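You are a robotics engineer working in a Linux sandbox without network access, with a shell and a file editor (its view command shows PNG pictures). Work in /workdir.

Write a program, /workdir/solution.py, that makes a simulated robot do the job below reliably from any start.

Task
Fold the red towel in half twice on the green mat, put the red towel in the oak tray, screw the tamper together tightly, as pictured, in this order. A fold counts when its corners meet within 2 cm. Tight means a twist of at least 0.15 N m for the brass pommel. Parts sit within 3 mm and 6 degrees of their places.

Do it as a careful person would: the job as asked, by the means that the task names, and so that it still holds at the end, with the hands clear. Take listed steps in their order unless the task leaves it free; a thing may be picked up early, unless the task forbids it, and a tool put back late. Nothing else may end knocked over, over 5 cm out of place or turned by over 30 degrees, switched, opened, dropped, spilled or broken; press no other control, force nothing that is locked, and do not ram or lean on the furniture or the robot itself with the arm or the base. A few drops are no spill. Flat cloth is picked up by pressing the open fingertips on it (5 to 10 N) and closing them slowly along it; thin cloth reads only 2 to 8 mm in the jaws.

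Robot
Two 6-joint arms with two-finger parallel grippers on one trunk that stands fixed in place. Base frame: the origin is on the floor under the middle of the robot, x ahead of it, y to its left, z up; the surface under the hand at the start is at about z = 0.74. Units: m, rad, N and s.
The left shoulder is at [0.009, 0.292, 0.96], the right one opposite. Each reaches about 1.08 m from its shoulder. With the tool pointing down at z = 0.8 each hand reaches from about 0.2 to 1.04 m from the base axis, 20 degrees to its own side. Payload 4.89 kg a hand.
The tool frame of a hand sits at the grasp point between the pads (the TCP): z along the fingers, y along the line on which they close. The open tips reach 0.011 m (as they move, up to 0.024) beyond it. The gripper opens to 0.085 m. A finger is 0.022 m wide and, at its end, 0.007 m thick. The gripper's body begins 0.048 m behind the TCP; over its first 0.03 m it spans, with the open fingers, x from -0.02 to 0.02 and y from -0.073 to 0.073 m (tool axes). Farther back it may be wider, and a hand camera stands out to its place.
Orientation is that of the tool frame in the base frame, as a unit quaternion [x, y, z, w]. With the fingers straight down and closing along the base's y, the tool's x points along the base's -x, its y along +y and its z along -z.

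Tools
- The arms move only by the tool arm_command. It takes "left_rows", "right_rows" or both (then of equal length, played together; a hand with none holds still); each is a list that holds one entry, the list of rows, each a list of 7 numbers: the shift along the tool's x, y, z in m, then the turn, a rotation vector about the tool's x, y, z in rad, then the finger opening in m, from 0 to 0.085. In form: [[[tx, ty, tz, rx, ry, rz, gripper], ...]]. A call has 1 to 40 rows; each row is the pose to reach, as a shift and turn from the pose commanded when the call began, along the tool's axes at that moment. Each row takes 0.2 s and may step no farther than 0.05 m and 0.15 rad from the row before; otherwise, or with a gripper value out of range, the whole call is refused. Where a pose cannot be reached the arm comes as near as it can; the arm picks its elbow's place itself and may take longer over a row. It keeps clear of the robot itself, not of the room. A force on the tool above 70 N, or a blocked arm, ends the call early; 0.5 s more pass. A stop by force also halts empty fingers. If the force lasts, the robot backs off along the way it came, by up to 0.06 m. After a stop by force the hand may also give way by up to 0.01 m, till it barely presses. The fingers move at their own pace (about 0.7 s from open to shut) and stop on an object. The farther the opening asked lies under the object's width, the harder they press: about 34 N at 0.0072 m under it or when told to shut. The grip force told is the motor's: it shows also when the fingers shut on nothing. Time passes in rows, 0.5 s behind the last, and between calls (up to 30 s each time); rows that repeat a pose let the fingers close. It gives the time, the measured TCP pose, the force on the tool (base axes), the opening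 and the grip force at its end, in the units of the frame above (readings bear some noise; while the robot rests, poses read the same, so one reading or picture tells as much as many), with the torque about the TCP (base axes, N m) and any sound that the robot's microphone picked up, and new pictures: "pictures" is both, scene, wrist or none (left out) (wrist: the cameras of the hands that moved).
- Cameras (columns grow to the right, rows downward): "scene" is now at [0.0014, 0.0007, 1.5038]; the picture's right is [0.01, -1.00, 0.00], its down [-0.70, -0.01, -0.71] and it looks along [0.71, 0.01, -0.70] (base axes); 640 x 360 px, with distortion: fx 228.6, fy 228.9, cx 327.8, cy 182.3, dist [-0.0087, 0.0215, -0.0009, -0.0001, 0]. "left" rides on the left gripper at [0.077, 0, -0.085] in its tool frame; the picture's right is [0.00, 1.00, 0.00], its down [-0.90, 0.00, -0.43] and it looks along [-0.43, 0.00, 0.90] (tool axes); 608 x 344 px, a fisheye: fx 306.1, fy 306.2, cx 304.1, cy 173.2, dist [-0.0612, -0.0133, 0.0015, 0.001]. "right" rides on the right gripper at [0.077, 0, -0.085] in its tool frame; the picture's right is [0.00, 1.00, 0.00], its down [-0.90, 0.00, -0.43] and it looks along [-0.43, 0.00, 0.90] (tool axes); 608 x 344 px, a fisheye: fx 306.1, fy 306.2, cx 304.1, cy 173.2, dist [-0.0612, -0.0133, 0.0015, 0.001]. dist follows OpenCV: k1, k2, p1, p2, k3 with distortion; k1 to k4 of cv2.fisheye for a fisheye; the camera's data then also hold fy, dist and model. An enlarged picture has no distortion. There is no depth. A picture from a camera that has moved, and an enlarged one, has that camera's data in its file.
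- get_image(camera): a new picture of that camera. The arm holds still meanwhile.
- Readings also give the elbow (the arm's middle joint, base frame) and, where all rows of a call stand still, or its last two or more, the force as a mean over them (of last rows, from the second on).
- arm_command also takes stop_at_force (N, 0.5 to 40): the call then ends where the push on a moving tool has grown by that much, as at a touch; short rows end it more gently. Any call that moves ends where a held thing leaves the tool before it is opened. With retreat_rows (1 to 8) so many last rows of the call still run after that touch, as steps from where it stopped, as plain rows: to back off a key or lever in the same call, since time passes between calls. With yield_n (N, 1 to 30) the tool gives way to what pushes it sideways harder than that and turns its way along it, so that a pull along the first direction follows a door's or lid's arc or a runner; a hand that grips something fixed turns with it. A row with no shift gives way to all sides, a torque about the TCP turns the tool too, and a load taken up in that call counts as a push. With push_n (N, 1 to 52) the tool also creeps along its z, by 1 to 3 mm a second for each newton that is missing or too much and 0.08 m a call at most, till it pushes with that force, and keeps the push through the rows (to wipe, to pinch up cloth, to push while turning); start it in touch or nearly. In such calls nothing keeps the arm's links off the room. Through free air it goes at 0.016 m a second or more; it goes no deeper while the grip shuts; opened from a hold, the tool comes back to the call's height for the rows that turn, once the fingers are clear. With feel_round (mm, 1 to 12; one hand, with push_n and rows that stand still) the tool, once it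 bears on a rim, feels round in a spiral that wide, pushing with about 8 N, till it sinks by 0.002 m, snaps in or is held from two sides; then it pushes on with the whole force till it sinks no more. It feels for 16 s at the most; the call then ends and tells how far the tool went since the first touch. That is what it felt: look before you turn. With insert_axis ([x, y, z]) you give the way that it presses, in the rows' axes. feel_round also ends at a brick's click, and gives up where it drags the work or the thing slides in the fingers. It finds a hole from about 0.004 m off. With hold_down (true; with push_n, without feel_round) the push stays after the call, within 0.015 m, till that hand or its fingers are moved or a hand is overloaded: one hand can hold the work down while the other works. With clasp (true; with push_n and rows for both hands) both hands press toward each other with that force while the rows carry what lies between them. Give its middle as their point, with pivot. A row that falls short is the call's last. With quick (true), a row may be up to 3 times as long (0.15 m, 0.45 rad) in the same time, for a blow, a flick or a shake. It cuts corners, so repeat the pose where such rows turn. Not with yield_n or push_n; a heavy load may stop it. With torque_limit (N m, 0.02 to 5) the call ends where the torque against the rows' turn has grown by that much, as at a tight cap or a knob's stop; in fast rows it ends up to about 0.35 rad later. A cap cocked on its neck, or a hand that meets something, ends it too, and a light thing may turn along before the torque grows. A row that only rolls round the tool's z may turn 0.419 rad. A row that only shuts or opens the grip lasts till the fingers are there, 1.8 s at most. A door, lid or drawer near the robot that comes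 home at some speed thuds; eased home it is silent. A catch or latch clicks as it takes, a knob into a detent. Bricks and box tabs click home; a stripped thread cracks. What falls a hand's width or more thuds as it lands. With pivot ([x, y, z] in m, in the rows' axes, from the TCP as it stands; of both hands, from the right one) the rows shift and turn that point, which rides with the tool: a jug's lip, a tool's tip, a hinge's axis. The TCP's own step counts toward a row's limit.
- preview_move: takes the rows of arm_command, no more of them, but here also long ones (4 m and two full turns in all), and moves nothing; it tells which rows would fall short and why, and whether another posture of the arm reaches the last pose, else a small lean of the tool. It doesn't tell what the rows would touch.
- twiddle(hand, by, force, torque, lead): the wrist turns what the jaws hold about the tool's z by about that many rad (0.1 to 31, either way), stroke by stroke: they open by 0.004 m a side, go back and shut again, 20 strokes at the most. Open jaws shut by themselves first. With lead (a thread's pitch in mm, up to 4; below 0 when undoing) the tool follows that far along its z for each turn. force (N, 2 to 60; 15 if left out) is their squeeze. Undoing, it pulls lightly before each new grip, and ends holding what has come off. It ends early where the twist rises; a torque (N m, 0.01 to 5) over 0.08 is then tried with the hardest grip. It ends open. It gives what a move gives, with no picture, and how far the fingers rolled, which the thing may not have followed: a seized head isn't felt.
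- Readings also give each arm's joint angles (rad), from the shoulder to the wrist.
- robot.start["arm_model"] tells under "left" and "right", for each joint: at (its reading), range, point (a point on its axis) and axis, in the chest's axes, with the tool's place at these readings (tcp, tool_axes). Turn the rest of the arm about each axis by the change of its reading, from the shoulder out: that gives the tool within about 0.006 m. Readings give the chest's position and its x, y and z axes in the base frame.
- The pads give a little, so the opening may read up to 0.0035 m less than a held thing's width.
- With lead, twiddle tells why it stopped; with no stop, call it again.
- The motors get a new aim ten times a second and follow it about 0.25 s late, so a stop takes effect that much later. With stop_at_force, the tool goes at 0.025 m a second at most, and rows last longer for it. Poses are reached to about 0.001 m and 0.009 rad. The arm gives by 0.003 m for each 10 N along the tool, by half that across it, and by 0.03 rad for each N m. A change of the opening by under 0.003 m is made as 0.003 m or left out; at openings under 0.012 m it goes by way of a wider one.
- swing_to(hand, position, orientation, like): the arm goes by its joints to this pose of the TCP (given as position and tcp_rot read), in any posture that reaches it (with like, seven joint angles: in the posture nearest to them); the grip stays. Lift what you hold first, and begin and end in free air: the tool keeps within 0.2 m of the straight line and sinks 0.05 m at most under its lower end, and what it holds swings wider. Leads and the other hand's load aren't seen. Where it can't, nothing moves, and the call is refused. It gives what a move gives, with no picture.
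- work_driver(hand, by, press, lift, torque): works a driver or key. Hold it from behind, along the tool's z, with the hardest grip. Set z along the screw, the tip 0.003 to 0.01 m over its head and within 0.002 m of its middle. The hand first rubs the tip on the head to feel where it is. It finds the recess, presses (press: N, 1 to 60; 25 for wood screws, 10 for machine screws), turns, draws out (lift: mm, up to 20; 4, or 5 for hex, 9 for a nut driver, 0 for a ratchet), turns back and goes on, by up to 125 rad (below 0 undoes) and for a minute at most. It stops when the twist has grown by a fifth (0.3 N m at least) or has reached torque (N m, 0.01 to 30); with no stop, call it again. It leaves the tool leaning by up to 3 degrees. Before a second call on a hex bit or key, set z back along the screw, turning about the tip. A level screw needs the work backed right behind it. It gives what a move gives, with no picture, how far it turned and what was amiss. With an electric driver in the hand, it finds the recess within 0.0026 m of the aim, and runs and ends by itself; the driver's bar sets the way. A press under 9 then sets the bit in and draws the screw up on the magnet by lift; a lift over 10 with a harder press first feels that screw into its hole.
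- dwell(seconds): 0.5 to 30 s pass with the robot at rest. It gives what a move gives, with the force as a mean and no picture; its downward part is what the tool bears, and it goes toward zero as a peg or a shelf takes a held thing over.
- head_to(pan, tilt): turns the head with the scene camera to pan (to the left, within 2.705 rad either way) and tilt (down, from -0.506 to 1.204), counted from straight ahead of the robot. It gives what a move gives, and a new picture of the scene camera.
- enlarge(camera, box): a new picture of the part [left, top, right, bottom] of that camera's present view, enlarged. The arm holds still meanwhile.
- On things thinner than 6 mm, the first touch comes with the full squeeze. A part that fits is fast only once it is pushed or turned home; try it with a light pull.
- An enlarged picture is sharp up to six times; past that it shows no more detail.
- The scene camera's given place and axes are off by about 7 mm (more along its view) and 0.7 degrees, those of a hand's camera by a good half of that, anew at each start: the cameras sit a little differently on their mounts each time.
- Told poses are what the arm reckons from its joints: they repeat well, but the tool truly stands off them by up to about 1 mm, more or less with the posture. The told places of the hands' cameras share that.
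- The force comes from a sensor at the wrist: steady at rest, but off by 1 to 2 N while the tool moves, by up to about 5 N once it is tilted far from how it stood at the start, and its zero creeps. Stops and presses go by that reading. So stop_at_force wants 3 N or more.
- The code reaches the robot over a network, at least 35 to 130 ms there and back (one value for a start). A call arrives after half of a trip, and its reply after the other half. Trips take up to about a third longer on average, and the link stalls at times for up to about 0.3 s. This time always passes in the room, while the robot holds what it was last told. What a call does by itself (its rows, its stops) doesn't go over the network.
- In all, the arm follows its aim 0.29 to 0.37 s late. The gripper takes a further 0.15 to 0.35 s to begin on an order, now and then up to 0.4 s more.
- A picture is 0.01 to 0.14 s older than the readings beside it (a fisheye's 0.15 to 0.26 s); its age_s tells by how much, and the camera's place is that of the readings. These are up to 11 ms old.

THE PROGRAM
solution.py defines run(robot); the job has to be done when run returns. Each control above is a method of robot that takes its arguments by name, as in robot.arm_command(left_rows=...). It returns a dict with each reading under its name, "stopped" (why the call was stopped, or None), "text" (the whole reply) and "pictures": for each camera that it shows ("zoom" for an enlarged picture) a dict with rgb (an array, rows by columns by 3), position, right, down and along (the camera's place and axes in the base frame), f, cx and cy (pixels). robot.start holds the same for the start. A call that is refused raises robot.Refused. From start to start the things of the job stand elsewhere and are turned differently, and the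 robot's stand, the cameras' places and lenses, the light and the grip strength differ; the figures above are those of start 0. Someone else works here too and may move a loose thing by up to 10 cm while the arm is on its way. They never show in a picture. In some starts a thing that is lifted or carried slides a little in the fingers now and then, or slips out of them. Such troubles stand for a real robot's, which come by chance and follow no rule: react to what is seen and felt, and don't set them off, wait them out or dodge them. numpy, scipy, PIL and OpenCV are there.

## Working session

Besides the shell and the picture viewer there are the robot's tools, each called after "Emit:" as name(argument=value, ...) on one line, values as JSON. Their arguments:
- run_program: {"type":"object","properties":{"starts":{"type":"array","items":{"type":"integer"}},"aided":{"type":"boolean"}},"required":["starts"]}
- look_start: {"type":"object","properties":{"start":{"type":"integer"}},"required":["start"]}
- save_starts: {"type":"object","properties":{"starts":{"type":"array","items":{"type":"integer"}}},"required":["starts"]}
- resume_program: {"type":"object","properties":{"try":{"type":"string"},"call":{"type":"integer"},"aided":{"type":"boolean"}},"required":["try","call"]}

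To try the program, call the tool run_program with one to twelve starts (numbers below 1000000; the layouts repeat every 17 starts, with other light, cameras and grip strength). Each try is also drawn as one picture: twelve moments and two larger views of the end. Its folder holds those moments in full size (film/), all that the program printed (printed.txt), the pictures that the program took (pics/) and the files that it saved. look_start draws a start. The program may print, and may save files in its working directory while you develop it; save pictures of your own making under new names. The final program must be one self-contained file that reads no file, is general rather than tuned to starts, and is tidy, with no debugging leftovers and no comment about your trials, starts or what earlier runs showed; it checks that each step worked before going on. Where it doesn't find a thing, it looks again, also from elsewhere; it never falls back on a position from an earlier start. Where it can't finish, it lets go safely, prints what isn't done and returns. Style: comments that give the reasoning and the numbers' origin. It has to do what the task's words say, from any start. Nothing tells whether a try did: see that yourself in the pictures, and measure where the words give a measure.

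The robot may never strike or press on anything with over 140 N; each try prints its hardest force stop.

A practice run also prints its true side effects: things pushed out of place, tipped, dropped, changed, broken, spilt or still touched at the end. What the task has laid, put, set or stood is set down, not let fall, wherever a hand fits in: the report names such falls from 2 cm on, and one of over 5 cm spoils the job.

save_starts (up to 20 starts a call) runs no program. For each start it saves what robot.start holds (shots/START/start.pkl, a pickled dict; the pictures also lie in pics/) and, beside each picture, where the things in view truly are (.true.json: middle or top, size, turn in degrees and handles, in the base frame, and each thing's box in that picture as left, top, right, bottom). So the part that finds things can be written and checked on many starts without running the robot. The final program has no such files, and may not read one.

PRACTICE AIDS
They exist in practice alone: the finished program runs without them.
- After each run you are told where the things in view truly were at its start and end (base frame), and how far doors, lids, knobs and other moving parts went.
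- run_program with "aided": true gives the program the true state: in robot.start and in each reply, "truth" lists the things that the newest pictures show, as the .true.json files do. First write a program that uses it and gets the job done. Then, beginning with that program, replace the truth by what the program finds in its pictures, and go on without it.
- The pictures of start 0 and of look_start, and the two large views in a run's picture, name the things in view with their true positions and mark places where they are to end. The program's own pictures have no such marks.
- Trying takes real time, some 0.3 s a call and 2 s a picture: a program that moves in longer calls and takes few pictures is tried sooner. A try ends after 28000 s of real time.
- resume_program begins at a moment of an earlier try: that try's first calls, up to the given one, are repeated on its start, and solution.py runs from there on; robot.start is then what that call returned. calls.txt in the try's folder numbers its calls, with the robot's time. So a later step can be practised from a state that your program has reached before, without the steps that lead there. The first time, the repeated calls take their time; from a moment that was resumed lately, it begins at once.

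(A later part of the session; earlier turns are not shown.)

```bash
cd /workdir/dev; cat e_look.py f_cloth.py
```

```text
# ---------------------------------------------------------------------------- seeing the towel

LONG, SHORT = 0.357, 0.247      # the towel's sides, measured on the mat
STRIPES = 0.04                  # the spacing of its stripes
OFF_CENTRE = 0.0037             # how far the middle stripes lie from its middle, both ways
NEAR, FAR = -1, 1


def mat_tint(rgb):
    green = is_green(rgb)
    return [np.median(c[green]) if green.any() else -0.2 for c in chroma(rgb)]


def tints(rgb, reference=None):
    """Chroma less the mat's own. The towel's red then reads (1.1, 0.05), its cream stripes and the
    white table about (0.3, 0.15), the oak (0.57, -0.26)."""
    return np.array(chroma(rgb)) - np.reshape(mat_tint(rgb if reference is None else reference), (2, 1, 1))


class Tip:
    """A place on the towel's outline; `corner` (0 to 1) is how much it looks like one of its own corners."""

    def __init__(self, xy, inward, corner=0.0):
        self.xy, self.inward, self.corner = xy, inward, corner


class Top:
    """The towel as one picture shows it, redrawn from straight above at 1 mm a cell."""

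    def __init__(self, view, mat, across=0.0, tray=None):
        self.mat, self.plan = mat, Plan(mat.point(0, across), mat.half + [0.08, 0.14], TRAY_FLOOR + 0.008 if tray else MAT + 0.002)
        self.rgb = view.sample(self.plan.points)
        red, blue = tints(self.rgb)
        self.cream = np.clip(1 - (red - 0.3) / 0.7, 0, 1)
        contrast = (tray or mat).depth(self.plan.xy) > 0.003        # on the white table a cream hem does not show
        cloth = blue > -0.05 if tray else (red > 0.2) | (self.rgb[..., 0] > 235)      # bright light bleaches the cream
        body = largest(morph(morph((red > 0.7) & (blue > -0.15), cv2.MORPH_OPEN, 1), cv2.MORPH_CLOSE, 9))   # bridges the stripes
        hems = cloth & contrast & morph(body, cv2.MORPH_DILATE, 12)
        self.mask = ndimage.binary_fill_holes(largest(morph(hems | (body & (cloth | ~contrast)), cv2.MORPH_OPEN, 2)))
        self.share = self.mask.sum() * self.plan.res ** 2 / (LONG * SHORT)      # of the open towel's area
        self.shows_towel = self.share > 0.04

    def cells(self, image, xy):
        col_row = self.plan.to_cell(xy)
        return ndimage.map_coordinates(image.astype(np.float32), [col_row[..., 1], col_row[..., 0]], order=1)

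    def outline(self):
        """Points 1 mm apart, counterclockwise."""
        if not self.shows_towel:
            raise Mishap("the towel is not where it was")
        contours = cv2.findContours(self.mask.astype(np.uint8), cv2.RETR_EXTERNAL, cv2.CHAIN_APPROX_NONE)[0]
        xy = ndimage.gaussian_filter1d(self.plan.to_xy(contours[0][:, 0]), 1.5, axis=0, mode="wrap")
        arc = np.r_[0, np.cumsum(np.linalg.norm(np.diff(xy, axis=0), axis=1))]
        return np.stack([np.interp(np.arange(0, arc[-1], 0.001), arc, c) for c in xy.T], -1)

    def weave(self):
        """The stripes' direction at each cell as exp(4i * angle), times their contrast."""
        smooth = cv2.GaussianBlur(self.cream, (0, 0), 1.5)
        slope = -cv2.Sobel(smooth, cv2.CV_32F, 0, 1) - 1j * cv2.Sobel(smooth, cv2.CV_32F, 1, 0)
        return slope ** 4 / (np.abs(slope) ** 2 + 1e-9) * morph(self.mask, cv2.MORPH_ERODE, 4)

    def along_weave(self, xy, way):
        """How well the stripes at these points run along and across `way`: about 0.6 on smooth cloth if they do."""
        weave = self.cells(self.weave.real, xy) + 1j * self.cells(self.weave.imag, xy)
        return (weave * np.exp(-4j * heading(way))).real.sum() / (np.abs(weave).sum() + 1e-6)

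    def stripes(self, origin, patch, way):
        """The stripes that cross `way` at these offsets from `origin`: their normal, and how far along it one lies."""
        cream, fan = self.cells(self.cream, origin + patch), bearing(heading(way) + np.arange(-0.3, 0.3, 0.01)).T
        waves = np.exp(2j * np.pi * fan @ patch.T / STRIPES) @ (cream - cream.mean())
        best = np.abs(waves).argmax()
        return fan[best], np.angle(waves[best]) / (2 * np.pi) * STRIPES

    def hem_between(self, p, q):
        """0 to 1: whether a band of cloth lies beside the line pq with its stripes along that line."""
        along = unit(q - p)
        line = p + np.arange(0, np.linalg.norm(q - p), 0.002)[:, None, None] * along
        bands = [line + side * np.arange(0.006, 0.045, 0.002)[:, None] * [-along[1], along[0]] for side in (-1, 1)]
        return np.clip(max(self.along_weave(band, along) * self.cells(self.mask, band).mean() for band in bands) / 0.5, 0, 1)

    def tips(self):
        """Where the outline turns outward by 40 degrees or more within 15 mm either way. On a towel
        that lies nearly open 25 degrees will do, since a curled corner looks round."""
        xy, least = self.outline, 0.7 if self.share < 0.9 else 0.45
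        ahead, behind = np.roll(xy, -15, 0) - xy, np.roll(xy, 15, 0) - xy
        turn = wrap(np.arctan2(*ahead.T[::-1]) - np.arctan2(*-behind.T[::-1]))
        peaks = np.flatnonzero((turn == ndimage.maximum_filter1d(turn, 31, mode="wrap")) & (turn > least))
        return [self.tip(np.roll(xy, -k, 0)) for k in peaks]

    def tip(self, outline):
        """The tip at the outline's first point. A corner has two hems at a right angle, both along the stripes."""
        hems = np.array([unit(outline[k * 30] - outline[k * 5]) for k in (1, -1)])
        patch = outline[0] + np.stack(np.meshgrid(*[np.arange(0, 0.04, 0.002)] * 2), -1) @ hems
        fit = np.mean([self.along_weave(patch, hem) for hem in hems]) - 0.5 * abs(hems[0] @ hems[1])
        return Tip(outline[0], unit(outline[20] + outline[-20] - 2 * outline[0]), np.clip(fit / 0.4 + 0.3, 0, 1))

    def edge_near(self, xy):
        """The nearest tip, else the nearest outline, or None. A raised tip is seen up to 3 cm off."""
        for points in ([tip.xy for tip in self.tips()], self.outline):
            nearest = min(points, key=lambda point: np.linalg.norm(point - xy), default=np.inf)
            if np.linalg.norm(nearest - xy) < 0.032:
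                return nearest
        return None


class Sheet:
    """A four-cornered silhouette. Corners are keyed by (NEAR or FAR, hand), and lie where straight lines
    through the outline, 3 to 10 cm from the corner, meet; `blunt` is how far the cloth stays short of them."""

    def __init__(self, top):
        self.top, self.box, self.corners, self.blunt = top, Rectangle.around(top.outline), {}, {}
        on_mat = top.mat.depth(top.outline) > 0.006
        for key in itertools.product((NEAR, FAR), HANDS):
            signs = np.array([key[0], SIDE[key[1]]])
            inside, lines = self.box.half - self.box.local(top.outline) * signs, []
            for axis in (0, 1):
                near = (np.abs(inside[:, 1 - axis] - 0.065) < 0.035) & (inside[:, axis] < 0.04)
                hem = inside[near & on_mat if (near & on_mat).sum() > 30 else near]
                lines.append(np.polyfit(hem[:, 1 - axis], hem[:, axis], 1) if len(hem) > 20 else np.zeros(2))
            slopes = np.clip([line[0] for line in lines], -0.5, 0.5)
            meet = np.linalg.solve([[1, -slopes[0]], [-slopes[1], 1]], [line[1] for line in lines])
            self.corners[key] = self.box.point(*((self.box.half - meet) * signs))
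            self.blunt[key] = np.linalg.norm(top.outline - self.corners[key], axis=1).min()
        self.depths = np.array([np.linalg.norm(self.corners[FAR, h] - self.corners[NEAR, h]) for h in HANDS])
        self.widths = np.array([np.linalg.norm(self.corners[end, "left"] - self.corners[end, "right"]) for end in (NEAR, FAR)])
        LOG('  sheet', round(top.share, 3), 'box', (self.box.half * 2000).astype(int), round(self.box.yaw, 2), 'd', (self.depths * 1000).astype(int), 'w', (self.widths * 1000).astype(int), *[x for k in self.corners for x in ((self.corners[k] * 1000).astype(int), int(self.blunt[k] * 1000))])

    def measures(self, depth, width, within):
        return max(*np.abs(self.depths - depth), *np.abs(self.widths - width)) < within

    def pattern(self):
        """To which side of the open towel's middle its stripes lie (+1 or -1), away from the robot and to the left.
        The far hem stands up a little and looks 3.6 mm farther than it is."""
        middle = np.mean(list(self.corners.values()), 0) - 0.0018 * self.box.axes[0]
        patch = np.stack(np.meshgrid(np.arange(-0.1, 0.1, 0.002), np.arange(-0.15, 0.15, 0.002)), -1).reshape(-1, 2) @ self.box.axes
        LOG('  pattern', np.array([self.top.stripes(middle, patch, way)[1] for way in self.box.axes]) * 1000)
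        return np.sign([self.top.stripes(middle, patch, way)[1] for way in self.box.axes])

    def top_layer_off(self, pattern):
        """How far the top layer's near left corner lies from the silhouette's, by the phase of its stripes. That layer was
        the open towel's near right quarter. The silhouette reaches 4 mm beyond a corner that lies well."""
        inward = np.array([[1], [-1]]) * self.box.axes
        patch = np.stack(np.meshgrid(*[np.arange(0.02, 0.1, 0.001)] * 2), -1).reshape(-1, 2) @ inward
        normals, found = zip(*(self.top.stripes(self.corners[NEAR, "left"], patch, way) for way in inward))
        due = np.array([LONG, SHORT]) / 2 + OFF_CENTRE * pattern[::-1] + 0.004
        LOG('  top layer', np.linalg.solve(normals, wrap(found - due, STRIPES)) * 1000)
        return np.linalg.norm(np.linalg.solve(normals, wrap(found - due, STRIPES)))

    def tip(self, end, hand):
        return Tip(self.corners[end, hand], -unit(np.array([end, SIDE[hand]]) @ self.box.axes), 1.0)


def look_down(cell, along=-0.06, across=0.0):
    """From 0.33 m a hand's camera sees a mat's area short of the fingertips; the other hand stands aside."""
    arms, mat = cell.arms, cell.mat
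    hand = "left" if across >= 0 else "right"
    other = OTHER[hand]
    arms.arrive({hand: arms.pose(hand, at(mat.point(along, across + SIDE[hand] * 0.02), MAT + 0.33), 0, 0.085),
                 other: arms.pose(other, at(mat.point(-0.06, SIDE[other] * 0.3), MAT + 0.22), 0, 0.04)}, settle=1)
    top = Top(cell.view(hand), mat, across)
    KEEP(cell, top)
    return top


# ---------------------------------------------------------------------------- seeing the tray

TRAY = np.array([0.114, 0.086])     # half its outer sides, measured in pictures; its walls are 6 mm thick
TRAY_FLOOR, TRAY_RIM = TABLE + 0.006, TABLE + 0.028


def fit_tray(view, near, reach):
    """The tray's rim within `reach` of that place, or None: oak along its inside and none along its outside.
    That holds with the towel or a finger before part of it, and not for the wooden floor."""
    plan = Plan(near, reach + np.array([0.15, 0.15]), TRAY_RIM, 0.002)
    red, blue = tints(view.sample(plan.points), view.rgb)
    oak = ((red > 0.38) & (blue < -0.08)).astype(np.float32)
    offsets, fits = Plan(np.zeros(2), np.array([0.16, 0.16]), 0, plan.res).xy, []
    for yaw in np.arange(-0.6, 0.6, 0.015):
        depth = Rectangle((0, 0), TRAY, yaw).depth(offsets)
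        bands = np.clip(depth / plan.res, -1, 1) * (np.abs(depth) < 0.01)
        score = cv2.filter2D(oak, -1, (bands / bands.clip(0).sum()).astype(np.float32), borderType=cv2.BORDER_CONSTANT)
        score[np.abs(plan.xy - near).max(-1) > reach] = 0
        fits.append((score.max(), yaw, plan.xy.reshape(-1, 2)[score.argmax()]))
    score, yaw, centre = max(fits, key=lambda fit: fit[0])
    LOG('  tray', score, centre, np.degrees(yaw), 'true', _TRUTH.get('towel tray', {}).get('top'), _TRUTH.get('towel tray', {}).get('yaw')); SAVE('tray', view.rgb)
    return Rectangle(centre, TRAY, yaw) if score > 0.5 else None


def find_tray(cell):
    """Looks over the table to the left of the mat, and last straight down on what it has found."""
    arms, places = cell.arms, [cell.mat.point(*place) for place in ((0, 0.33), (0.1, 0.42), (-0.05, 0.45), (0, 0.15))]
    for place in places:
        for _ in range(2):
            arms.arrive({"left": arms.pose("left", at(place - [0.03, 0], MAT + 0.27), 0, 0.085)}, settle=1)
            tray = fit_tray(cell.view("left"), place, 0.14)
            if tray is None:
                break
            if np.linalg.norm(tray.centre - place) < 0.06:
                return tray
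            place = tray.centre
    raise Trouble("the oak tray is not to be seen")


# ---------------------------------------------------------------------------- handling cloth

TIP = 0.024     # the shut fingertips lie this far beyond the TCP


def fingertips(arms, hand):
    return arms.pos[hand] + arms.rot[hand].apply([0, 0, TIP])


def span(arms):
    return np.linalg.norm(fingertips(arms, "left") - fingertips(arms, "right"))


def tip_pose(arms, hand, point, yaw, gap=None, lean=0.0):
    """The pose that puts the fingertips at this point."""
    rot = arms.leaning(hand, np.asarray(point) + TIP * UP, yaw, lean)
    return point - rot.apply([0, 0, TIP]), rot, gap


def finger_reach(gap):
    """How far the tips lie beyond the TCP: 0.011 m open, 0.024 m shut, on an arc in between."""
    return TIP - 0.013 * (gap / 0.085) ** 2.3


class Pinch:
    """How a hand takes an edge of cloth: one finger `depth` inside it and one just beyond it,
    closing along `inward`, with the camera turned toward `away` as far as that allows."""

    pins = 1    # the inner finger stays put while the jaws shut

    def __init__(self, cell, hand, tip, away, depth=0.034, least_nod=0.0):
        self.hand, self.edge, self.depth, self.floor, self.cost = hand, tip.xy, depth, MAT, np.inf
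        self.inward, self.yaw, self.nod = tip.inward, 0.0, 0.0
        self.shift = np.zeros(2)        # where to go after a miss
        choices = []
        for skew, flip, nod in itertools.product(np.arange(-1.2, 1.21, 0.2), (0, np.pi), np.arange(least_nod, 0.7, 0.07)):
            yaw = -SIDE[hand] * 0.8 + wrap(heading(tip.inward) + np.pi / 2 + skew + flip + SIDE[hand] * 0.8)
            clear_of_cards = cell.mat.local(tip.xy - 0.12 * bearing(yaw))[0] < cell.mat.half[0] + 0.025
            if abs(yaw + SIDE[hand] * 0.8) < 2.5 and clear_of_cards:
                choices.append((2 * abs(skew) + 2 * nod + 0.3 * (1 + bearing(yaw) @ away) ** 2, yaw, nod, skew))
        for cost, self.yaw, self.nod, skew in sorted(choices):
            self.inward = bearing(heading(tip.inward) + skew)
            if all(cell.arms.model[hand].reaches(*self.pose(lift)[:2], bend) for lift, bend in ((0, 0.3), (0.09, 0.15))):
                self.cost = cost
                break

    def over(self, xy, lift, gap, rot):
        """A nodding finger, 0.022 m wide, touches with one edge; that edge goes to the spot."""
        return at(xy, self.floor + 0.002 + lift) - rot.apply([min(0.009, 0.05 * self.nod), 0, finger_reach(gap)]), rot, gap

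    def pose(self, lift=0.0):
        gap = self.depth + 0.008
        return self.over(self.edge + self.inward * (self.depth - gap / 2), lift, gap, down(self.yaw, self.nod))


class Ridge(Pinch):
    """Both fingers on the cloth, shutting evenly on a ridge that rises at the tip."""

    pins = 0

    def pose(self, lift=0.0):
        return self.over(self.edge, lift, self.depth, down(self.yaw, self.nod))


def is_clear(mat, xy, leeway=0.0):
    """Whether a finger fits beside this point: parts may touch the mat's right rim, the tray stands 19 mm
    from its left one, and the cards 40 mm behind it."""
    local = mat.local(xy)
    return (local > [-0.012, 0.012] - mat.half - leeway).all() and (local < mat.half - [0.008, 0.004] + leeway).all()


def holds(arms, hand, least=0.0006):
    """One layer reads 1.5 mm in the jaws, a hem that is barely caught 1 mm, empty jaws under 0.4 mm."""
    return arms.gap[hand] == 0 and arms.width(hand) > least


def touch_down(arms, pose, pinches):
    """Brings the fingertips onto the cloth, gently enough to feel a part or the tray's rim in their way."""
    arms.follow({p.hand: pose(p, 0.032) for p in pinches}, settle=1)
    if arms.follow({p.hand: pose(p, 0.002) for p in pinches}, step=0.005, settle=1, stop_at_force=8)["stopped"]:
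        LOG('  touched', [arms.pos[p.hand][2] - pose(p, 0)[0][2] for p in pinches])
        if max(arms.pos[p.hand][2] - pose(p, 0)[0][2] for p in pinches) > 0.016:
            raise Mishap("a finger met something beside the towel")


def gather(arms, pinches):
    """Presses the open tips on with 7 N and shuts them slowly. The hand moves along as they shut, so
    that the inner finger pins the cloth and the outer one gathers the edge against it."""
    touch_down(arms, lambda p, lift: p.pose(lift), pinches)
    paths = {}
    for p in pinches:
        gap = arms.gap[p.hand]
        steps = np.linspace(gap, 0.014, 5)[1:]
        asked = np.r_[[gap] * 4, steps, 0, 0, 0]
        reached = np.r_[[gap] * 5, steps, 0.007, 0.003]     # the fingers lag by a row
        paths[p.hand] = [(arms.pos[p.hand] + at(p.pins * p.inward * (gap - r) / 2, 0), arms.rot[p.hand], g)
                         for g, r in zip(asked, reached)]
    arms.play(paths, push_n=7)
    arms.follow({p.hand: (arms.pos[p.hand] + 0.015 * UP, None, 0) for p in pinches}, settle=1)
    TW(arms, 'pinched')


def catch(arms, pinches, least=0.00135):
    """Tells whether all these hands got hold. A miss, or a hem barely caught, is tried again a little deeper."""
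    empty = list(pinches)
    for _ in range(4):
        gather(arms, empty)
        empty = [p for p in empty if not holds(arms, p.hand, least)]
        if not empty:
            break
        for p in empty:
            p.depth, p.edge = p.depth + 0.004, p.edge + p.shift
    return not empty


def hover(cell, pinches):
    """Brings the hands over their spots and looks again from there, since the towel may have been moved."""
    if not all(np.isfinite(p.cost) for p in pinches):
        raise Mishap("the towel lies out of reach")
    reply = cell.arms.arrive({p.hand: p.pose(0.09) for p in pinches}, settle=2, pictures="wrist")
    return [Top(cell.view(p.hand, reply["pictures"].get(p.hand)), cell.mat) for p in pinches]


def carry(arms, *waypoints, **options):
    """Moves hands that hold cloth, and checks that they still do."""
    reply = arms.follow(*waypoints, **options)
    if not all(holds(arms, h) for h in waypoints[0]):
        TW(arms, 'SLIP')
        raise Mishap("the towel slipped out of the fingers")
    if reply["stopped"] and "stop_at_force" not in options:
        TW(arms, 'STOPPED')
        raise Mishap("a hand was stopped while it carried the towel")
    return reply


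def let_go(arms, hands):
    arms.follow({h: (None, None, 0.025) for h in hands}, settle=1)
    arms.follow({h: (arms.pos[h] + 0.07 * UP, None, None) for h in hands})


def iron(arms, pinches, reach=0.07):
    """Lays curled corners flat: the inner finger pins the cloth `reach` from the corner, and the outer one
    sweeps out to it as the jaws open. That one is tilted 3 mm clear, so as not to drag the towel."""
    def pose(p, gap, lift):
        tilt = Rot.from_rotvec(0.003 / (gap + 0.007) * np.array([-p.inward[1], p.inward[0], 0]))
        return p.over(p.edge + p.inward * (reach - gap / 2), 0.001 + lift, gap, tilt * down(p.yaw, p.nod))

    asked = np.r_[[0.013] * 4, np.linspace(0.02, reach - 0.009, 7), [reach - 0.009] * 3]
    reached = np.r_[asked[0], asked[:-1]]
    try:
        arms.arrive({p.hand: pose(p, asked[0], 0.05) for p in pinches})
    except Mishap:      # out of reach: the next look tells whether it mattered
        return
    touch_down(arms, lambda p, lift: pose(p, asked[0], lift), pinches)
    arms.play({p.hand: [(*pose(p, r, 0.002)[:2], g) for g, r in zip(asked, reached)] for p in pinches}, push_n=5)
    arms.follow(*[{p.hand: (arms.pos[p.hand] + lift, None, reach - 0.005) for p in pinches}       # well up, in case cloth clings
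                  for lift in ([0, 0, 0.05], [-0.04, 0, 0.15])])
    TW(arms, 'ironed')
```

```bash
cd /workdir/dev; cat g_spread.py z_run.py; cat x_common.txt; echo -----; cat exp17.txt; echo ----; cat t_lib.txt
```

```text
# ---------------------------------------------------------------------------- spreading the towel
#
# Cloth that hangs from two points and is drawn onto the table lands with its own corners trailing.
# From such a corner a hem leads to the next hold, and a towel held by a long hem lands flat.

# How blunt a corner may be. A far one curls up, and shows all its curl. A near one curls down, so the mat
# hides most of it until the towel is lifted.
BLUNT = {FAR: 0.011, NEAR: 0.009}
PATIENCE = 3600     # s: spreading and folding take about five minutes, so this leaves room for ten attempts


def hanging_length(cell, hands):
    """How far the towel hangs below the fingertips, by the head's picture. It is dark from that side,
    so it is told from the oak and the floor by red and blue together."""
    tips = [fingertips(cell.arms, h) for h in hands]
    reach, drop = 0.06 + np.linalg.norm(tips[0] - tips[-1]) / 2, np.arange(0, 0.43, 0.003)
    points = np.mean(tips, 0) + np.arange(-reach, reach, 0.003)[:, None] * at(cell.mat.axes[1], 0) - drop[:, None, None] * UP
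    view = cell.head_view()
    red, blue = tints(view.sample(points), view.rgb)
    cloth = largest(morph(morph((red > 0.55) & (red + 2 * blue > 0.35), cv2.MORPH_CLOSE, 4), cv2.MORPH_OPEN, 1))
    SAVE('sheet', np.hstack([view.sample(points), view.sample(points) * cloth[..., None]]))
    return drop[cloth.any(1)].max() if cloth.sum() > 300 else 0.3


def lay_from_two(cell, pinches):
    """Lifts the towel by two points, draws it taut, and drags it over the table's front edge onto the mat.
    The jaws reach 2 cm below a hem, and that strip would flop over. With the fingers leaning toward
    each other, as the corners' diagonals do, the hem itself is what is taut."""
    arms, mat = cell.arms, cell.mat
    left, right = (fingertips(arms, h)[:2] for h in HANDS)
    middle, half, angle = (left + right) / 2, span(arms) / 2, wrap(heading(left - right) - mat.yaw - np.pi / 2)

    def hands(along, height, lean, turned=1.0):
        """In the end side by side, with the cameras outward."""
        centre, way = middle + turned * (mat.point(along, 0.01) - middle), bearing(mat.yaw + np.pi / 2 + (1 - turned) * angle)
        poses = {}
        for p in pinches:
            side = SIDE[p.hand]
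            point, yaw = at(centre + side * half * way, MAT + height), p.yaw + turned * (mat.yaw - side * np.pi / 2 - p.yaw)
            rot = Rot.from_rotvec(side * lean * at(-mat.axes[0], 0)) * tip_pose(arms, p.hand, point, yaw)[1]
            poses[p.hand] = point - rot.apply([0, 0, TIP]), rot, None
        return poses

    path = [hands(-0.06, *pose) for pose in ((0.12, 0, 0.1), (0.24, 0, 0.4), (0.32, 0.4, 0.7), (0.36, 0.9))]
    if not arms.free(*path):
        raise Mishap("the arms would meet in lifting the towel")
    carry(arms, *path, settle=1)
    TW(arms, 'lifted')
    half = 0.215
    carry(arms, hands(-0.06, 0.36, 0.9), step=0.005, stop_at_force=3)
    half, length = min(span(arms) / 2 - 0.001, 0.167), hanging_length(cell, HANDS)
    TW(arms, 'taut'); LOG('  span', span(arms), 'length', length)
    front, end = cell.front, np.clip(length - mat.half[0], 0.08, 0.1)
    extra = max(length - 0.26, 0)       # what is longer than the mat is deep is piled up at the held end
    path = [(front - 0.13, min(length + 0.05, 0.36), 0.9), (front - 0.13, 0.05, 0.9),      # creased flaps get below the edge,
            (front - 0.04, 0.05, 0.9), (front - 0.02, 0.11, 0.9),                          # which then combs them out
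            (end - 0.11 + extra, 0.11 + extra, 0.9), (end - 0.07 + 0.7 * extra, 0.07 + 1.5 * extra, 0.4), (end - 0.03, 0.025, 0), (end, 0.008, 0)]
    carry(arms, *[hands(*pose) for pose in path], step=0.04)
    TW(arms, 'laid')
    let_go(arms, HANDS)


def lay_from_one(cell, hand):
    """Lays the towel across the mat from one hand, so that its lowest corner trails."""
    arms, mat, side, other = cell.arms, cell.mat, SIDE[hand], OTHER[hand]

    def over(across, height):
        return {hand: tip_pose(arms, hand, at(mat.point(-0.02, side * across), MAT + height), -side * 0.8)}

    LOG('  one hand', hand)
    raised = {h: at(arms.pos[h], max(arms.pos[h][2], MAT + 0.25)) for h in HANDS}
    ahead = at(max(-0.06 - mat.local(fingertips(arms, hand))[0], 0) * mat.axes[0], 0)       # first of all, over the table
    arms.follow(*[{h: (raised[h] + k * ahead, None, 0.04 * (h == other)) for h in HANDS} for k in (0, 1)])
    arms.arrive({other: arms.pose(other, at(mat.point(-0.06, -side * 0.44), MAT + 0.3), side * 0.8)})
    carry(arms, over(-0.03, 0.4), over(-0.13, 0.44), step=0.035, settle=3)
    length = hanging_length(cell, [hand])
    TW(arms, 'hangs'); LOG('  length', length)
    end = min(length - 0.13, 0.17)
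    carry(arms, over(-0.13, min(length + 0.02, 0.44)), over(end, max(length - 0.3, 0) + 0.04), over(end, 0.015), step=0.035)
    let_go(arms, [hand])


def merit(top, a, b):
    """What two tips are worth as holds: best are corners at the ends of a long hem. Stripes along the
    line between them show a hem that no other layer covers; lifting a covered one twists the towel."""
    apart = np.linalg.norm(a.xy - b.xy)
    hem = top.hem_between(a.xy, b.xy) ** 2 * np.interp(apart, [0.24, 0.29, 0.34], [0, 0.7, 1])
    return a.corner + b.corner + 3 * min(apart / LONG, 1) + 4 * hem


def choose_pair(cell, top, tips, chance):
    """The best two tips that the hands can take side by side. Closer together than a hand with its camera is wide,
    or one behind the other, the arms would meet. chance() keeps a choice that leads nowhere from being repeated."""
    pairs = [(a, b) for a, b in itertools.permutations(tips, 2)
             if np.linalg.norm(a.xy - b.xy) > 0.21 and a.xy[1] - b.xy[1] > max(0.15, np.linalg.norm(a.xy - b.xy) / 2)]
    for a, b in sorted(pairs, key=lambda pair: chance() - merit(top, *pair))[:6]:
        pinches = [Pinch(cell, h, tip, SIDE[h] * unit(a.xy - b.xy)) for h, tip in zip(HANDS, (a, b))]
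        if all(np.isfinite(p.cost) for p in pinches) and cell.arms.way(*[{p.hand: p.pose(lift) for p in pinches} for lift in (0.09, 0)]):
            LOG('  pair', a.xy, b.xy, a.corner, b.corner, 'hem', top.hem_between(a.xy, b.xy), 'cost', sum(p.cost for p in pinches), [float(round(p.yaw, 2)) for p in pinches])
            return pinches
    return None


def fetch(cell):
    """Takes the towel where it lies widest, on the mat or beside it, and lays it across the mat."""
    arms, mat = cell.arms, cell.mat
    for across in (0, 0.25, -0.2):
        top = look_down(cell, across=across)
        room = ndimage.distance_transform_edt(top.mask).clip(0, 30) * (mat.local(top.plan.xy)[..., 0] > cell.front + 0.012)
        if top.shows_towel and not top.mask[:, [0, -1]].any():
            break
    else:
        raise Trouble("the red towel is not to be seen on the table")
    if mat.local(top.outline)[:, 1].max() > mat.half[1]:
        room *= np.abs(find_tray(cell).depth(top.plan.xy) - 0.003) > 0.028      # no finger on the tray's rim
    spot = top.plan.xy.reshape(-1, 2)[(room + 20 * mat.depth(top.plan.xy)).argmax()]
    hand = "left" if mat.local(spot)[1] > -0.05 else "right"
    ridge = Ridge(cell, hand, Tip(spot, mat.axes[1]), -mat.axes[0], 0.036)
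    arms.arrive({OTHER[hand]: arms.pose(OTHER[hand], at(mat.point(-0.06, -SIDE[hand] * 0.36), MAT + 0.3))})
    arms.arrive({hand: ridge.pose(0.07)})
    arms.go(hand, *ridge.pose(), step=0.005, stop_at_force=6)
    ridge.floor += arms.pos[hand][2] - ridge.pose()[0][2]
    if not catch(arms, [ridge]):
        raise Mishap("the towel was not caught")
    lay_from_one(cell, hand)
    return -SIDE[hand] * mat.axes[1]


def open_out(cell, top, trailing, chance):
    """One round of spreading. `trailing` is the side on which the last round left a corner; returns the next."""
    arms, mat = cell.arms, cell.mat
    tips = [tip for tip in top.tips() if is_clear(mat, tip.xy)] if top.shows_towel else []
    for tip in tips if trailing is not None else ():
        tip.corner += 0.5 * ((top.outline - tip.xy) @ trailing < 0.03).all()
    pinches = choose_pair(cell, top, tips, chance)
    MARK(top, tips, pinches or [])
    if not pinches:
        return fetch(cell)
    for p, seen in zip(pinches, hover(cell, pinches)):
        LOG('  refine', p.hand, p.edge, seen.edge_near(p.edge), 'yaw', p.yaw, 'nod', p.nod)
        edge = seen.edge_near(p.edge)
        if edge is None:
            raise Mishap("the towel is not where it was")
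        p.edge = edge if is_clear(mat, edge, 0.008) else p.edge
    if not catch(arms, pinches):
        raise Mishap("the towel was not caught")
    lay_from_two(cell, pinches)
    return -mat.axes[0]


def lies_open(sheet):
    """Flat but for curled corners, and lengthwise on the mat."""
    mat = sheet.top.mat
    return (sheet.top.share > 0.93 and sheet.measures(SHORT, LONG, 0.025) and max(sheet.blunt.values()) < 0.03
            and abs(sheet.box.yaw - mat.yaw) < 0.3 and mat.depth(list(sheet.corners.values())).min() > -0.02)


def smooth(cell, sheet):
    """The far hem was held last: it may have flopped over toward the robot, about 3 cm wide, and its corners
    curl up. Near corners mostly curl down, which sweeping does not mend, so only too blunt ones are tried."""
    def sweep(tips, reach=0.07):
        pinches = [Pinch(cell, h, tip, SIDE[h] * axes[1]) for h, tip in tips.items() if is_clear(cell.mat, tip.xy)]
        if not pinches or not all(np.isfinite(p.cost) for p in pinches):
            return sheet
        iron(cell.arms, pinches, reach)
        return Sheet(look_down(cell))

    axes = sheet.box.axes
    if sheet.top.share > 0.85 and sheet.measures(SHORT - 0.03, LONG, 0.014):
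        LOG('  unflop')
        sheet = sweep({h: Tip(sheet.corners[FAR, h] + np.array([0.022, -0.035 * SIDE[h]]) @ axes, -axes[0]) for h in HANDS}, 0.085)
    elif sheet.top.share > 0.85 and sheet.measures(SHORT - 0.005, LONG - 0.035, 0.02):      # a short hem has flopped over
        LOG('  unflop side')
        for end in (FAR, NEAR):
            sheet = sweep({h: Tip(sheet.corners[end, h] + np.array([-0.04 * end, 0.022 * SIDE[h]]) @ axes, -SIDE[h] * axes[1]) for h in HANDS}, 0.085)
    for end, allowed in ((FAR, 0), (NEAR, BLUNT[NEAR])):
        if lies_open(sheet):
            sheet = sweep({h: sheet.tip(end, h) for h in HANDS if sheet.blunt[end, h] >= allowed})
    return sheet


def put_down(cell, mishap):
    """After a mishap: a hand that still holds the towel lays it on the mat, and the hands rise clear."""
    print(f"{mishap}; trying again")
    LOG('MISHAP', mishap)
    holding = [h for h in HANDS if holds(cell.arms, h)]
    if holding:
        with contextlib.suppress(Mishap):
            return lay_from_one(cell, holding[0])
    let_go(cell.arms, HANDS)


def spread(cell, random, setbacks):
    """After a setback in folding the towel is laid anew even if it lies open, and by other holds, lest the same
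    happen again. Where two tries in a row go wrong, one hand takes it by the middle for a wholly new lie."""
    trailing, leeway, best, stalled, mishaps = None, 0.0, 0.0, 0, 0
    while cell.arms.reply["clock"] < PATIENCE:
        try:
            top = look_down(cell)
            if top.shows_towel and not setbacks:
                sheet = smooth(cell, Sheet(top))
                top = sheet.top
                if lies_open(sheet):
                    if all(blunt < BLUNT[end] + leeway for (end, _), blunt in sheet.blunt.items()):
                        return sheet
                    leeway += 0.0007        # a corner may be creased for good
            if cell.arms.reply['clock'] > CAP: raise Trouble('cap')
            stalled = 0 if top.share > min(best + 0.03, 0.85) else stalled + 1
            best, whim = max(best, top.share) if stalled else top.share, min(0.3 + 0.5 * (stalled + setbacks), 2.5)
            trailing = fetch(cell) if mishaps % 3 == 2 else open_out(cell, top, trailing, lambda: random.uniform(0, whim))
            setbacks = mishaps = 0
        except Mishap as mishap:
            put_down(cell, mishap)
            trailing, mishaps = None, mishaps + 1
    raise Trouble("the towel would not lie flat and folded in the time allowed")


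# ---------------------------------------------------------------------------- the job

def let_go_safely(cell):
    """A hand that holds something goes straight down till it touches, at most to the table, before it opens."""
    arms = cell.arms
    for hand in HANDS:
        if holds(arms, hand):
            arms.go(hand, arms.pos[hand] - (fingertips(arms, hand)[2] - MAT - 0.005) * UP, step=0.005, stop_at_force=5)
        arms.go(hand, gap=min(arms.width(hand) + 0.025, 0.085), settle=2)
        arms.go(hand, at(arms.pos[hand], max(arms.pos[hand][2], MAT + 0.2)))


def run(robot):
    cell = Cell(robot)
    undone = ["the towel is not folded and in the tray", "the tamper is not screwed together"]
    try:
        cell.survey()
        fold_towel(cell)
        undone.pop(0)
        Tamper(cell).build()
        LOG('DONE', cell.arms.reply['clock'])
        print("Done: the towel lies folded in the tray, and the tamper is tight.")
    except (Trouble, robot.Refused) as trouble:
        LOG('TROUBLE', trouble)
        with contextlib.suppress(robot.Refused):
            let_go_safely(cell)
        print(f"Not finished, because {trouble}: {' and '.join(undone)}.")
import os
def claim():
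    for i in range(1000):
        try:
            os.mkdir(f'/workdir/dev/claims/{i}'); return i
        except FileExistsError: pass
        except Exception as e:
            LOG('claim failed',e); return 0
def resumed(robot,run):
    cell=Cell(robot); cell.mat=Rectangle(run[0],[0.15,0.215],run[1]); cell.front=-0.176
    cell.mount={'left':np.array(run[2])/1000,'right':np.array(run[3][:6])/1000,'head':np.array(run[3][6:] or [0]*6)/1000}
    return cell
R7_3=([0.746,-0.096],-0.002,[-5.555, -2.473, 0.869, 0.195, 1.807, -1.929],[3.814, 2.517, -5.103, -3.939, -2.375, 1.584])
def zoom(cell,p,tag):
    c=View(cell.robot.get_image(camera='scene')['pictures']['scene']).pixels(p)
    SAVE(tag,cell.robot.enlarge(camera='scene',box=[int(c[0]-40),int(c[1]-25),int(c[0]+40),int(c[1]+25)])['pictures']['zoom']['rgb'])
def pat(cell,hand,xy,push=5):
    arms=cell.arms; p,R,_=tip_pose(arms,hand,at(xy,MAT+0.004),0)
    arms.follow({hand:(p+0.04*UP,R,0)},{hand:(p,R,0)},settle=1)
    arms.play({hand:[(p,R,0)]*4},push_n=push); TW(arms,'pat')
    arms.go(hand,p+0.04*UP,settle=3); TW(arms,'patted')
def from_log(robot,run):
    import re
    L=open(f'/workdir/runs/{run}/log.txt').read(); f=lambda key:[float(x) for x in re.findall(r'-?\d+\.?\d*(?:e-?\d+)?',re.search('^'+key+r' (.*?)( true.*)?$',L,re.M).group(1))]
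    m,k=f('mat'),f('mount')
    return resumed(robot,(m[:2],m[4],k[:6],k[6:]))
def wzoom(cell,hand,p,r,tag):
    c=cell.view(hand).pixels(p)
    SAVE(tag,cell.robot.enlarge(camera=hand,box=[int(max(0,c[0]-r*1.5)),int(max(0,c[1]-r)),int(min(607,c[0]+r*1.5)),int(min(343,c[1]+r))])['pictures']['zoom']['rgb'])
def side(cell,p,yaw,tag,hand='left',r=70):
    arms=cell.arms; rot=pitched(yaw,0.75,0); q=at(p-0.11*bearing(yaw),MAT+0.045)
    arms.follow({hand:(q+0.08*UP,rot,0.085)},{hand:(q,rot,0.085)},settle=2); wzoom(cell,hand,at(p,MAT),r,tag); arms.go(hand,q+0.1*UP)
-----
def run(robot):
    global CAP
    CAP=750
    cell=Cell(robot); TW(cell.arms,'start'); cell.survey()
    try: fold_towel(cell); LOG('DONE')
    except Trouble as t: LOG('TROUBLE',t)
----
TN={DISC:'tamping disc',COLLAR:'blue levelling collar',GRIP:'walnut tamper grip',POMMEL:'brass pommel'}
def ST(arms,tag,*parts):
    if not arms.reply.get('pictures'): arms.go('right',pictures='wrist')
    r=arms.reply; TRUE(r,'x'); P=np.array(r['right_position']); seen={t['name'] for t in r.get('truth',[])}
    LOG(f"[{r['clock']:.0f}s/{_time.time()-_T0:.0f}]",tag,np.round(P*1000).astype(int).tolist(),'w',round(arms.width('right')*1000,1),'Fz',round(arms.force('right')[2],1),'Tz',r['right_torque'][2],
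        *[x for p in parts for t in [_TRUTH.get(TN[p])] if t for x in (p.name[-6:]+('' if TN[p] in seen else '(old)'),np.round((np.array(t['centre'])-P)*1000).astype(int).tolist(),int(t['yaw']),'tilt',t['tilt'])],'STOP '+str(r['stopped'])[:120] if r['stopped'] and 'as much as was asked' not in r['stopped'] else '')
def dump(cell):
    arms=cell.arms; t=TRUE(arms.reply,'red towel'); p=np.array(t['centre']); tr=cell.mat.point(0,0.335)
    arms.arrive({'left':arms.pose('left',at(p,0.9),np.pi/2*-1,0.085),'right':arms.pose('right',at(cell.mat.point(-0.1,-0.3),1.0),0,0.085)},pictures='wrist')
    p=np.array(TRUE(arms.reply,'red towel')['centre'])
    arms.go('left',*arms.pose('left',at(p,0.9),-np.pi/2,0.085)); arms.go('left',*arms.pose('left',at(p,0.77),-np.pi/2,0.085)); arms.go('left',gap=0,settle=4)
    arms.follow({'left':arms.pose('left',at(p,1.0),-np.pi/2,0)},{'left':arms.pose('left',at(tr,1.0),0,0)},{'left':arms.pose('left',at(tr,0.82),0,0)})
    arms.go('left',gap=0.06,settle=3); arms.go('left',*arms.pose('left',at(tr-[0.05,0],1.0),0,0.085),settle=1,pictures='wrist')
    LOG('towel',TRUE(arms.reply,'red towel')['centre'])
_K=[0]
def RECORD(cell,views,tag):
    TRUE(cell.arms.reply,'x'); _K[0]+=1
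    with open(f'v{_K[0]:03d}_{tag}.txt','w') as f: f.write(repr(dict(mat=[cell.mat.centre.tolist(),cell.mat.half.tolist(),float(cell.mat.yaw)],truth={p.name:_TRUTH.get(n) for p,n in TN.items()},leaflet=_TRUTH.get('leaflet'),
        views=[dict(position=v.origin.tolist(),right=v.axes[0].tolist(),down=v.axes[1].tolist(),along=v.axes[2].tolist(),f=float(v.focal[0]),fy=float(v.focal[1]),cx=float(v.centre[0]),cy=float(v.centre[1]),dist=v.dist.tolist(),model='fisheye') for v in views])))
    for i,v in enumerate(views): cv2.imwrite(f'v{_K[0]:03d}_{tag}_{i}.png',v.rgb[...,::-1])
def SEEN(cell,views,tag,sights):
    if not sights: return
    p=sights[0].part; RECORD(cell,views,p.name[-4:].strip()+'_'+tag); t=_TRUTH.get(TN[p])
    LOG('  ',tag,p.name[-6:],*[('U' if s.upright else 'L' if s.lying else 'I')+f"{s.score:.2f} e{np.linalg.norm(s.point[:2]-t['centre'][:2])*1000 if t else -1:.0f}" for s in sights[:3]],'tilt',t and t['tilt'])
```

```bash
cd /workdir/dev; cat p_parts.py
```

```text
# ---------------------------------------------------------------------------- seeing the tamper's parts

class Part:
    """A turned part. Its sizes, given in mm, were measured in close pictures and with the jaws.
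    pieces: convex pieces from the foot up, each a list of (height, radius).
    bores: radius of the dark hole in its foot and in its top.
    hold: the height at which it is gripped.
    colour: a test on ln(R/G) and ln(B/G), less those of the white table."""

    def __init__(self, name, pieces, bores, hold, colour):
        self.name, self.colour, self.hold = name, colour, hold / 1000
        self.pieces, self.bores = [np.array(p) / 1000 for p in pieces], np.array(bores) / 1000
        self.profile = np.vstack(self.pieces)
        self.height, self.radius = self.profile.max(0)
        self.width = 2 * np.interp(self.hold, *self.profile.T)

    def coloured(self, rgb, white):
        return self.colour(*(tint - own for tint, own in zip(chroma(rgb), white)))

    def axes(self):
        """The ways it can come to rest: upright, on its head, or lying on its longest side."""
        if len(self.pieces) > 1 or self.height < self.radius:
            return [UP]
        rise = np.diff(self.profile, axis=0)
        rise = heading(rise[rise[:, 0].argmax()])
        return [UP, -UP] + [at(bearing(a) * np.cos(rise), np.sin(rise)) for a in np.arange(0, 6.28, np.pi / 12)]


DISC = Part("tamping disc", [[(0, 24.5), (14.5, 24.5)], [(15, 9), (24, 9)], [(24, 4), (74, 4)]], (0, 0), 33,
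            lambda red, blue: (abs(red) < 0.15) & (abs(blue - 0.02) < 0.22))
COLLAR = Part("blue collar", [[(0, 29), (9, 29), (10, 28)]], (10, 10), 5,
              lambda red, blue: (red < -0.14) & (blue > 0.04))
GRIP = Part("walnut grip", [[(0, 12.5), (23.5, 17), (34.5, 17), (36, 15)]], (4.5, 4.5), 29,
            lambda red, blue: (red > 0.05) & (red < 0.8) & (blue > -0.6) & (blue < 0.15))
POMMEL = Part("brass pommel", [[(0, 16.5), (1, 17), (14, 17), (16.5, 12), (18, 3)]], (4.5, 0), 7,
              lambda red, blue: (blue < -0.3) & (red > -0.22 * blue) & (red < 0.6))     # redder than yellow paint


class Sight:
    """A part at rest on the level `floor`; `point` is where its axis passes between the jaws."""

    def __init__(self, part, xy, floor, axis=UP, score=0.0):
        self.part, self.floor, self.axis, self.score = part, floor, axis, score
        self.raised = floor - MAT if floor > MAT else 0.0
        heights, radii = part.profile.T
        lowest = ((heights - part.hold) * axis[2] - radii * np.hypot(*axis[:2])).min()
        self.point, self.upright, self.lying = at(xy, floor - lowest), axis[2] > 0.9, abs(axis[2]) < 0.5

    def drawing(self, origin, z, res):
        """The part as a camera at `origin` sees it against the level z, centred on `point`:
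        1 and 2 for the sides and faces that it turns to the camera, 3 for its bore."""
        across = unit(np.cross(self.axis, [0.3, 1, 0]))
        turn = np.linspace(0, 2 * np.pi, 40)[:, None]
        circle = np.cos(turn) * across + np.sin(turn) * np.cross(self.axis, across)

        def cells(rings):
            points = np.vstack([self.point + (h - self.part.hold) * self.axis + r * circle for h, r in rings])
            flat = origin + (points - origin) * (z - origin[2]) / (points[:, 2:] - origin[2])
            return (self.point - flat)[:, 1::-1] / res

        size = int(np.abs(cells(self.part.profile)).max() + 0.009 / res)
        image = np.zeros((2 * size + 1,) * 2, np.uint8)

        def fill(rings, label):
            cv2.fillConvexPoly(image, cv2.convexHull(((cells(rings) + size) * 16).astype(np.int32)), label, shift=4)

        along = (origin - self.point) @ self.axis + self.part.hold
        end = -1 if along > self.part.hold else 0
        for piece in self.part.pieces:
            fill(piece, 1)
            if not 0 < along < self.part.height and (self.part.bores[end] or len(self.part.pieces) > 1):
                fill([piece[end]], 2)
                if self.part.bores[end]:
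                    fill([(piece[end, 0], self.part.bores[end])], 3)
        return image


def edge_field(channels, faint):
    """Each cell's edge as exp(2i * direction of its normal), fading where the slope is under `faint`.
    Shiny metal is now brighter, now darker than the table, so the sign is dropped."""
    smooth = cv2.GaussianBlur(channels.astype(np.float32), (0, 0), 0.8)
    slope = np.atleast_3d(cv2.Sobel(smooth, cv2.CV_32F, 1, 0) + 1j * cv2.Sobel(smooth, cv2.CV_32F, 0, 1)) / 8
    return (slope ** 2).mean(-1) / ((np.abs(slope) ** 2).mean(-1) + faint ** 2)


class Patch:
    """What one picture shows round a place, redrawn from above, to be compared with drawings of a part."""

    def __init__(self, view, white, part, centre, half, res, raised):
        self.view, self.part = view, part
        self.plan = Plan(centre, np.asarray(half), TABLE + raised + min(part.hold, 0.02), res)
        rgb = view.sample(self.plan.points)
        logs = np.log(rgb.astype(np.float32) + 12)
        self.light, self.colour = logs.mean(-1), part.coloured(rgb, white).astype(np.float32)
        self.glare = np.maximum(self.colour, DISC.coloured(rgb, white))
        self.edges = edge_field(logs, 15 * res)

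    def blobs(self):
        """High where a patch of the part's size has its colour, or its round outline, and the rest has not."""
        radius = self.part.radius / self.plan.res
        steps = np.arange(-int(1.7 * radius), int(1.7 * radius) + 1)
        offsets = steps + 1j * steps[:, None]
        rho = np.abs(offsets) / radius

        def mean(image, zone, wave=1):
            return cv2.filter2D(np.ascontiguousarray(image), -1, (zone * wave / zone.sum()).astype(np.float32))

        inside = mean(self.colour, rho < 0.9)
        rim, wave = np.abs(rho - 1) < 0.1, np.exp(2j * np.angle(offsets))
        outline = mean(self.edges.real, rim, wave.real) + mean(self.edges.imag, rim, wave.imag)
        if self.part is DISC:
            return inside * outline
        return np.maximum(inside - mean(self.colour, (rho > 1.35) & (rho < 1.7)), outline * (self.part is GRIP))

    def likeness(self, sight, margin):
        """From 0 to about 1, for the part shifted by up to `margin` cells either way: the share of its
        edges that show, times how well its colour fills it, times whether its bore is dark."""
        labels = sight.drawing(self.view.origin, self.plan.z, self.plan.res)
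        reach = len(labels) // 2 + margin

        def mean(image, weights, total=None):
            window = cv2.getRectSubPix(np.ascontiguousarray(image), (2 * reach + 1,) * 2, tuple(map(float, self.plan.to_cell(sight.point))))
            return cv2.matchTemplate(window, weights.astype(np.float32), cv2.TM_CCORR) / (total or weights.sum() + 1e-6)

        drawn = edge_field(np.array([0, 1, 2, 1])[labels], 0.3)
        score = np.maximum(sum(mean(f(self.edges), f(drawn), np.abs(drawn).sum()) for f in (np.real, np.imag)), 0)
        body, band = labels > 0, int(0.003 / self.plan.res)
        if self.part is DISC:
            return score * mean(self.colour, labels == 2)
        around = morph(body, cv2.MORPH_DILATE, 2 * band) & ~morph(body, cv2.MORPH_DILATE, band)
        filled = mean(self.colour, body & (labels < 3))
        if self.part is GRIP and not sight.lying:      # seen from above, its varnished face mirrors the lamp
            filled += mean(self.glare - self.colour, labels == 2, (body & (labels < 3)).sum())
        score *= np.clip(0.4 + filled - mean(self.colour, around), 0, 1)
        if self.part is POMMEL:                        # brass beyond its outline belongs to something bigger
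            score *= 1 - mean(self.colour, morph(body, cv2.MORPH_DILATE, band) & ~body)
        if self.part is not COLLAR and (labels == 3).sum() > 0.25 * np.pi * (0.0045 / self.plan.res) ** 2:
            score *= np.clip(0.5 + 1.2 * (mean(self.light, labels == 2) - mean(self.light, labels == 3)), 0.5, 1.15)
        return score


def fit(patches, sight, axes, reach):
    """The likeliest resting pose within `reach` of this one."""
    res, part, xy = patches[0].plan.res, sight.part, sight.point[:2]
    margin, best = int(reach / res), Sight(part, xy, sight.floor)
    for axis in axes:
        score = np.mean([patch.likeness(Sight(part, xy, sight.floor, axis), margin) for patch in patches], 0)
        if score.max() > best.score:
            peak = np.array(np.unravel_index(score.argmax(), score.shape))
            best = Sight(part, xy - (peak - margin) * res, sight.floor, axis, score.max())
    return best


def in_sight(view, points):
    """Whether points lie well inside the picture and clear of the open fingers in its lower third."""
    col, row = np.moveaxis(view.pixels(points) - view.centre, -1, 0)
    return (np.abs(col) < 265) & (-150 < row) & (row < np.where(np.abs(col) < 75, 135, 35))


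def sightings(cell, views, part, axes, raised=0.0):
    """Likely poses of the part on the mat and the table to its right. Each is judged in all the pictures
    that show it: a flat brass washer or a drawing on a card passes for a part from one side only."""
    mat, places, sights = cell.mat, [], []
    for view in views:
        wide = Patch(view, cell.white, part, mat.point(0.12, -0.12), [0.31, 0.42], 0.002, raised)
        blobs = wide.blobs() * (mat.local(wide.plan.xy)[..., 0] > cell.front) * in_sight(view, wide.plan.points)
        for _ in range(6):
            xy = wide.plan.xy.reshape(-1, 2)[blobs.argmax()]
            blobs[np.linalg.norm(wide.plan.xy - xy, axis=-1) < 0.03] = 0
            if all(np.linalg.norm(xy - known) > 0.01 for known in places):
                places.append(xy)
    for xy in places:
        sight = Sight(part, xy, raised + (MAT if mat.depth(xy) > 0 else TABLE))
        patches = [Patch(view, cell.white, part, xy, [0.13 if part is DISC else 0.08] * 2, 0.001, raised)
                   for view in views if in_sight(view, at(xy, sight.floor + 0.01))]
        if patches:
            sights.append(fit(patches, sight, axes, 0.016))
    return sights
```

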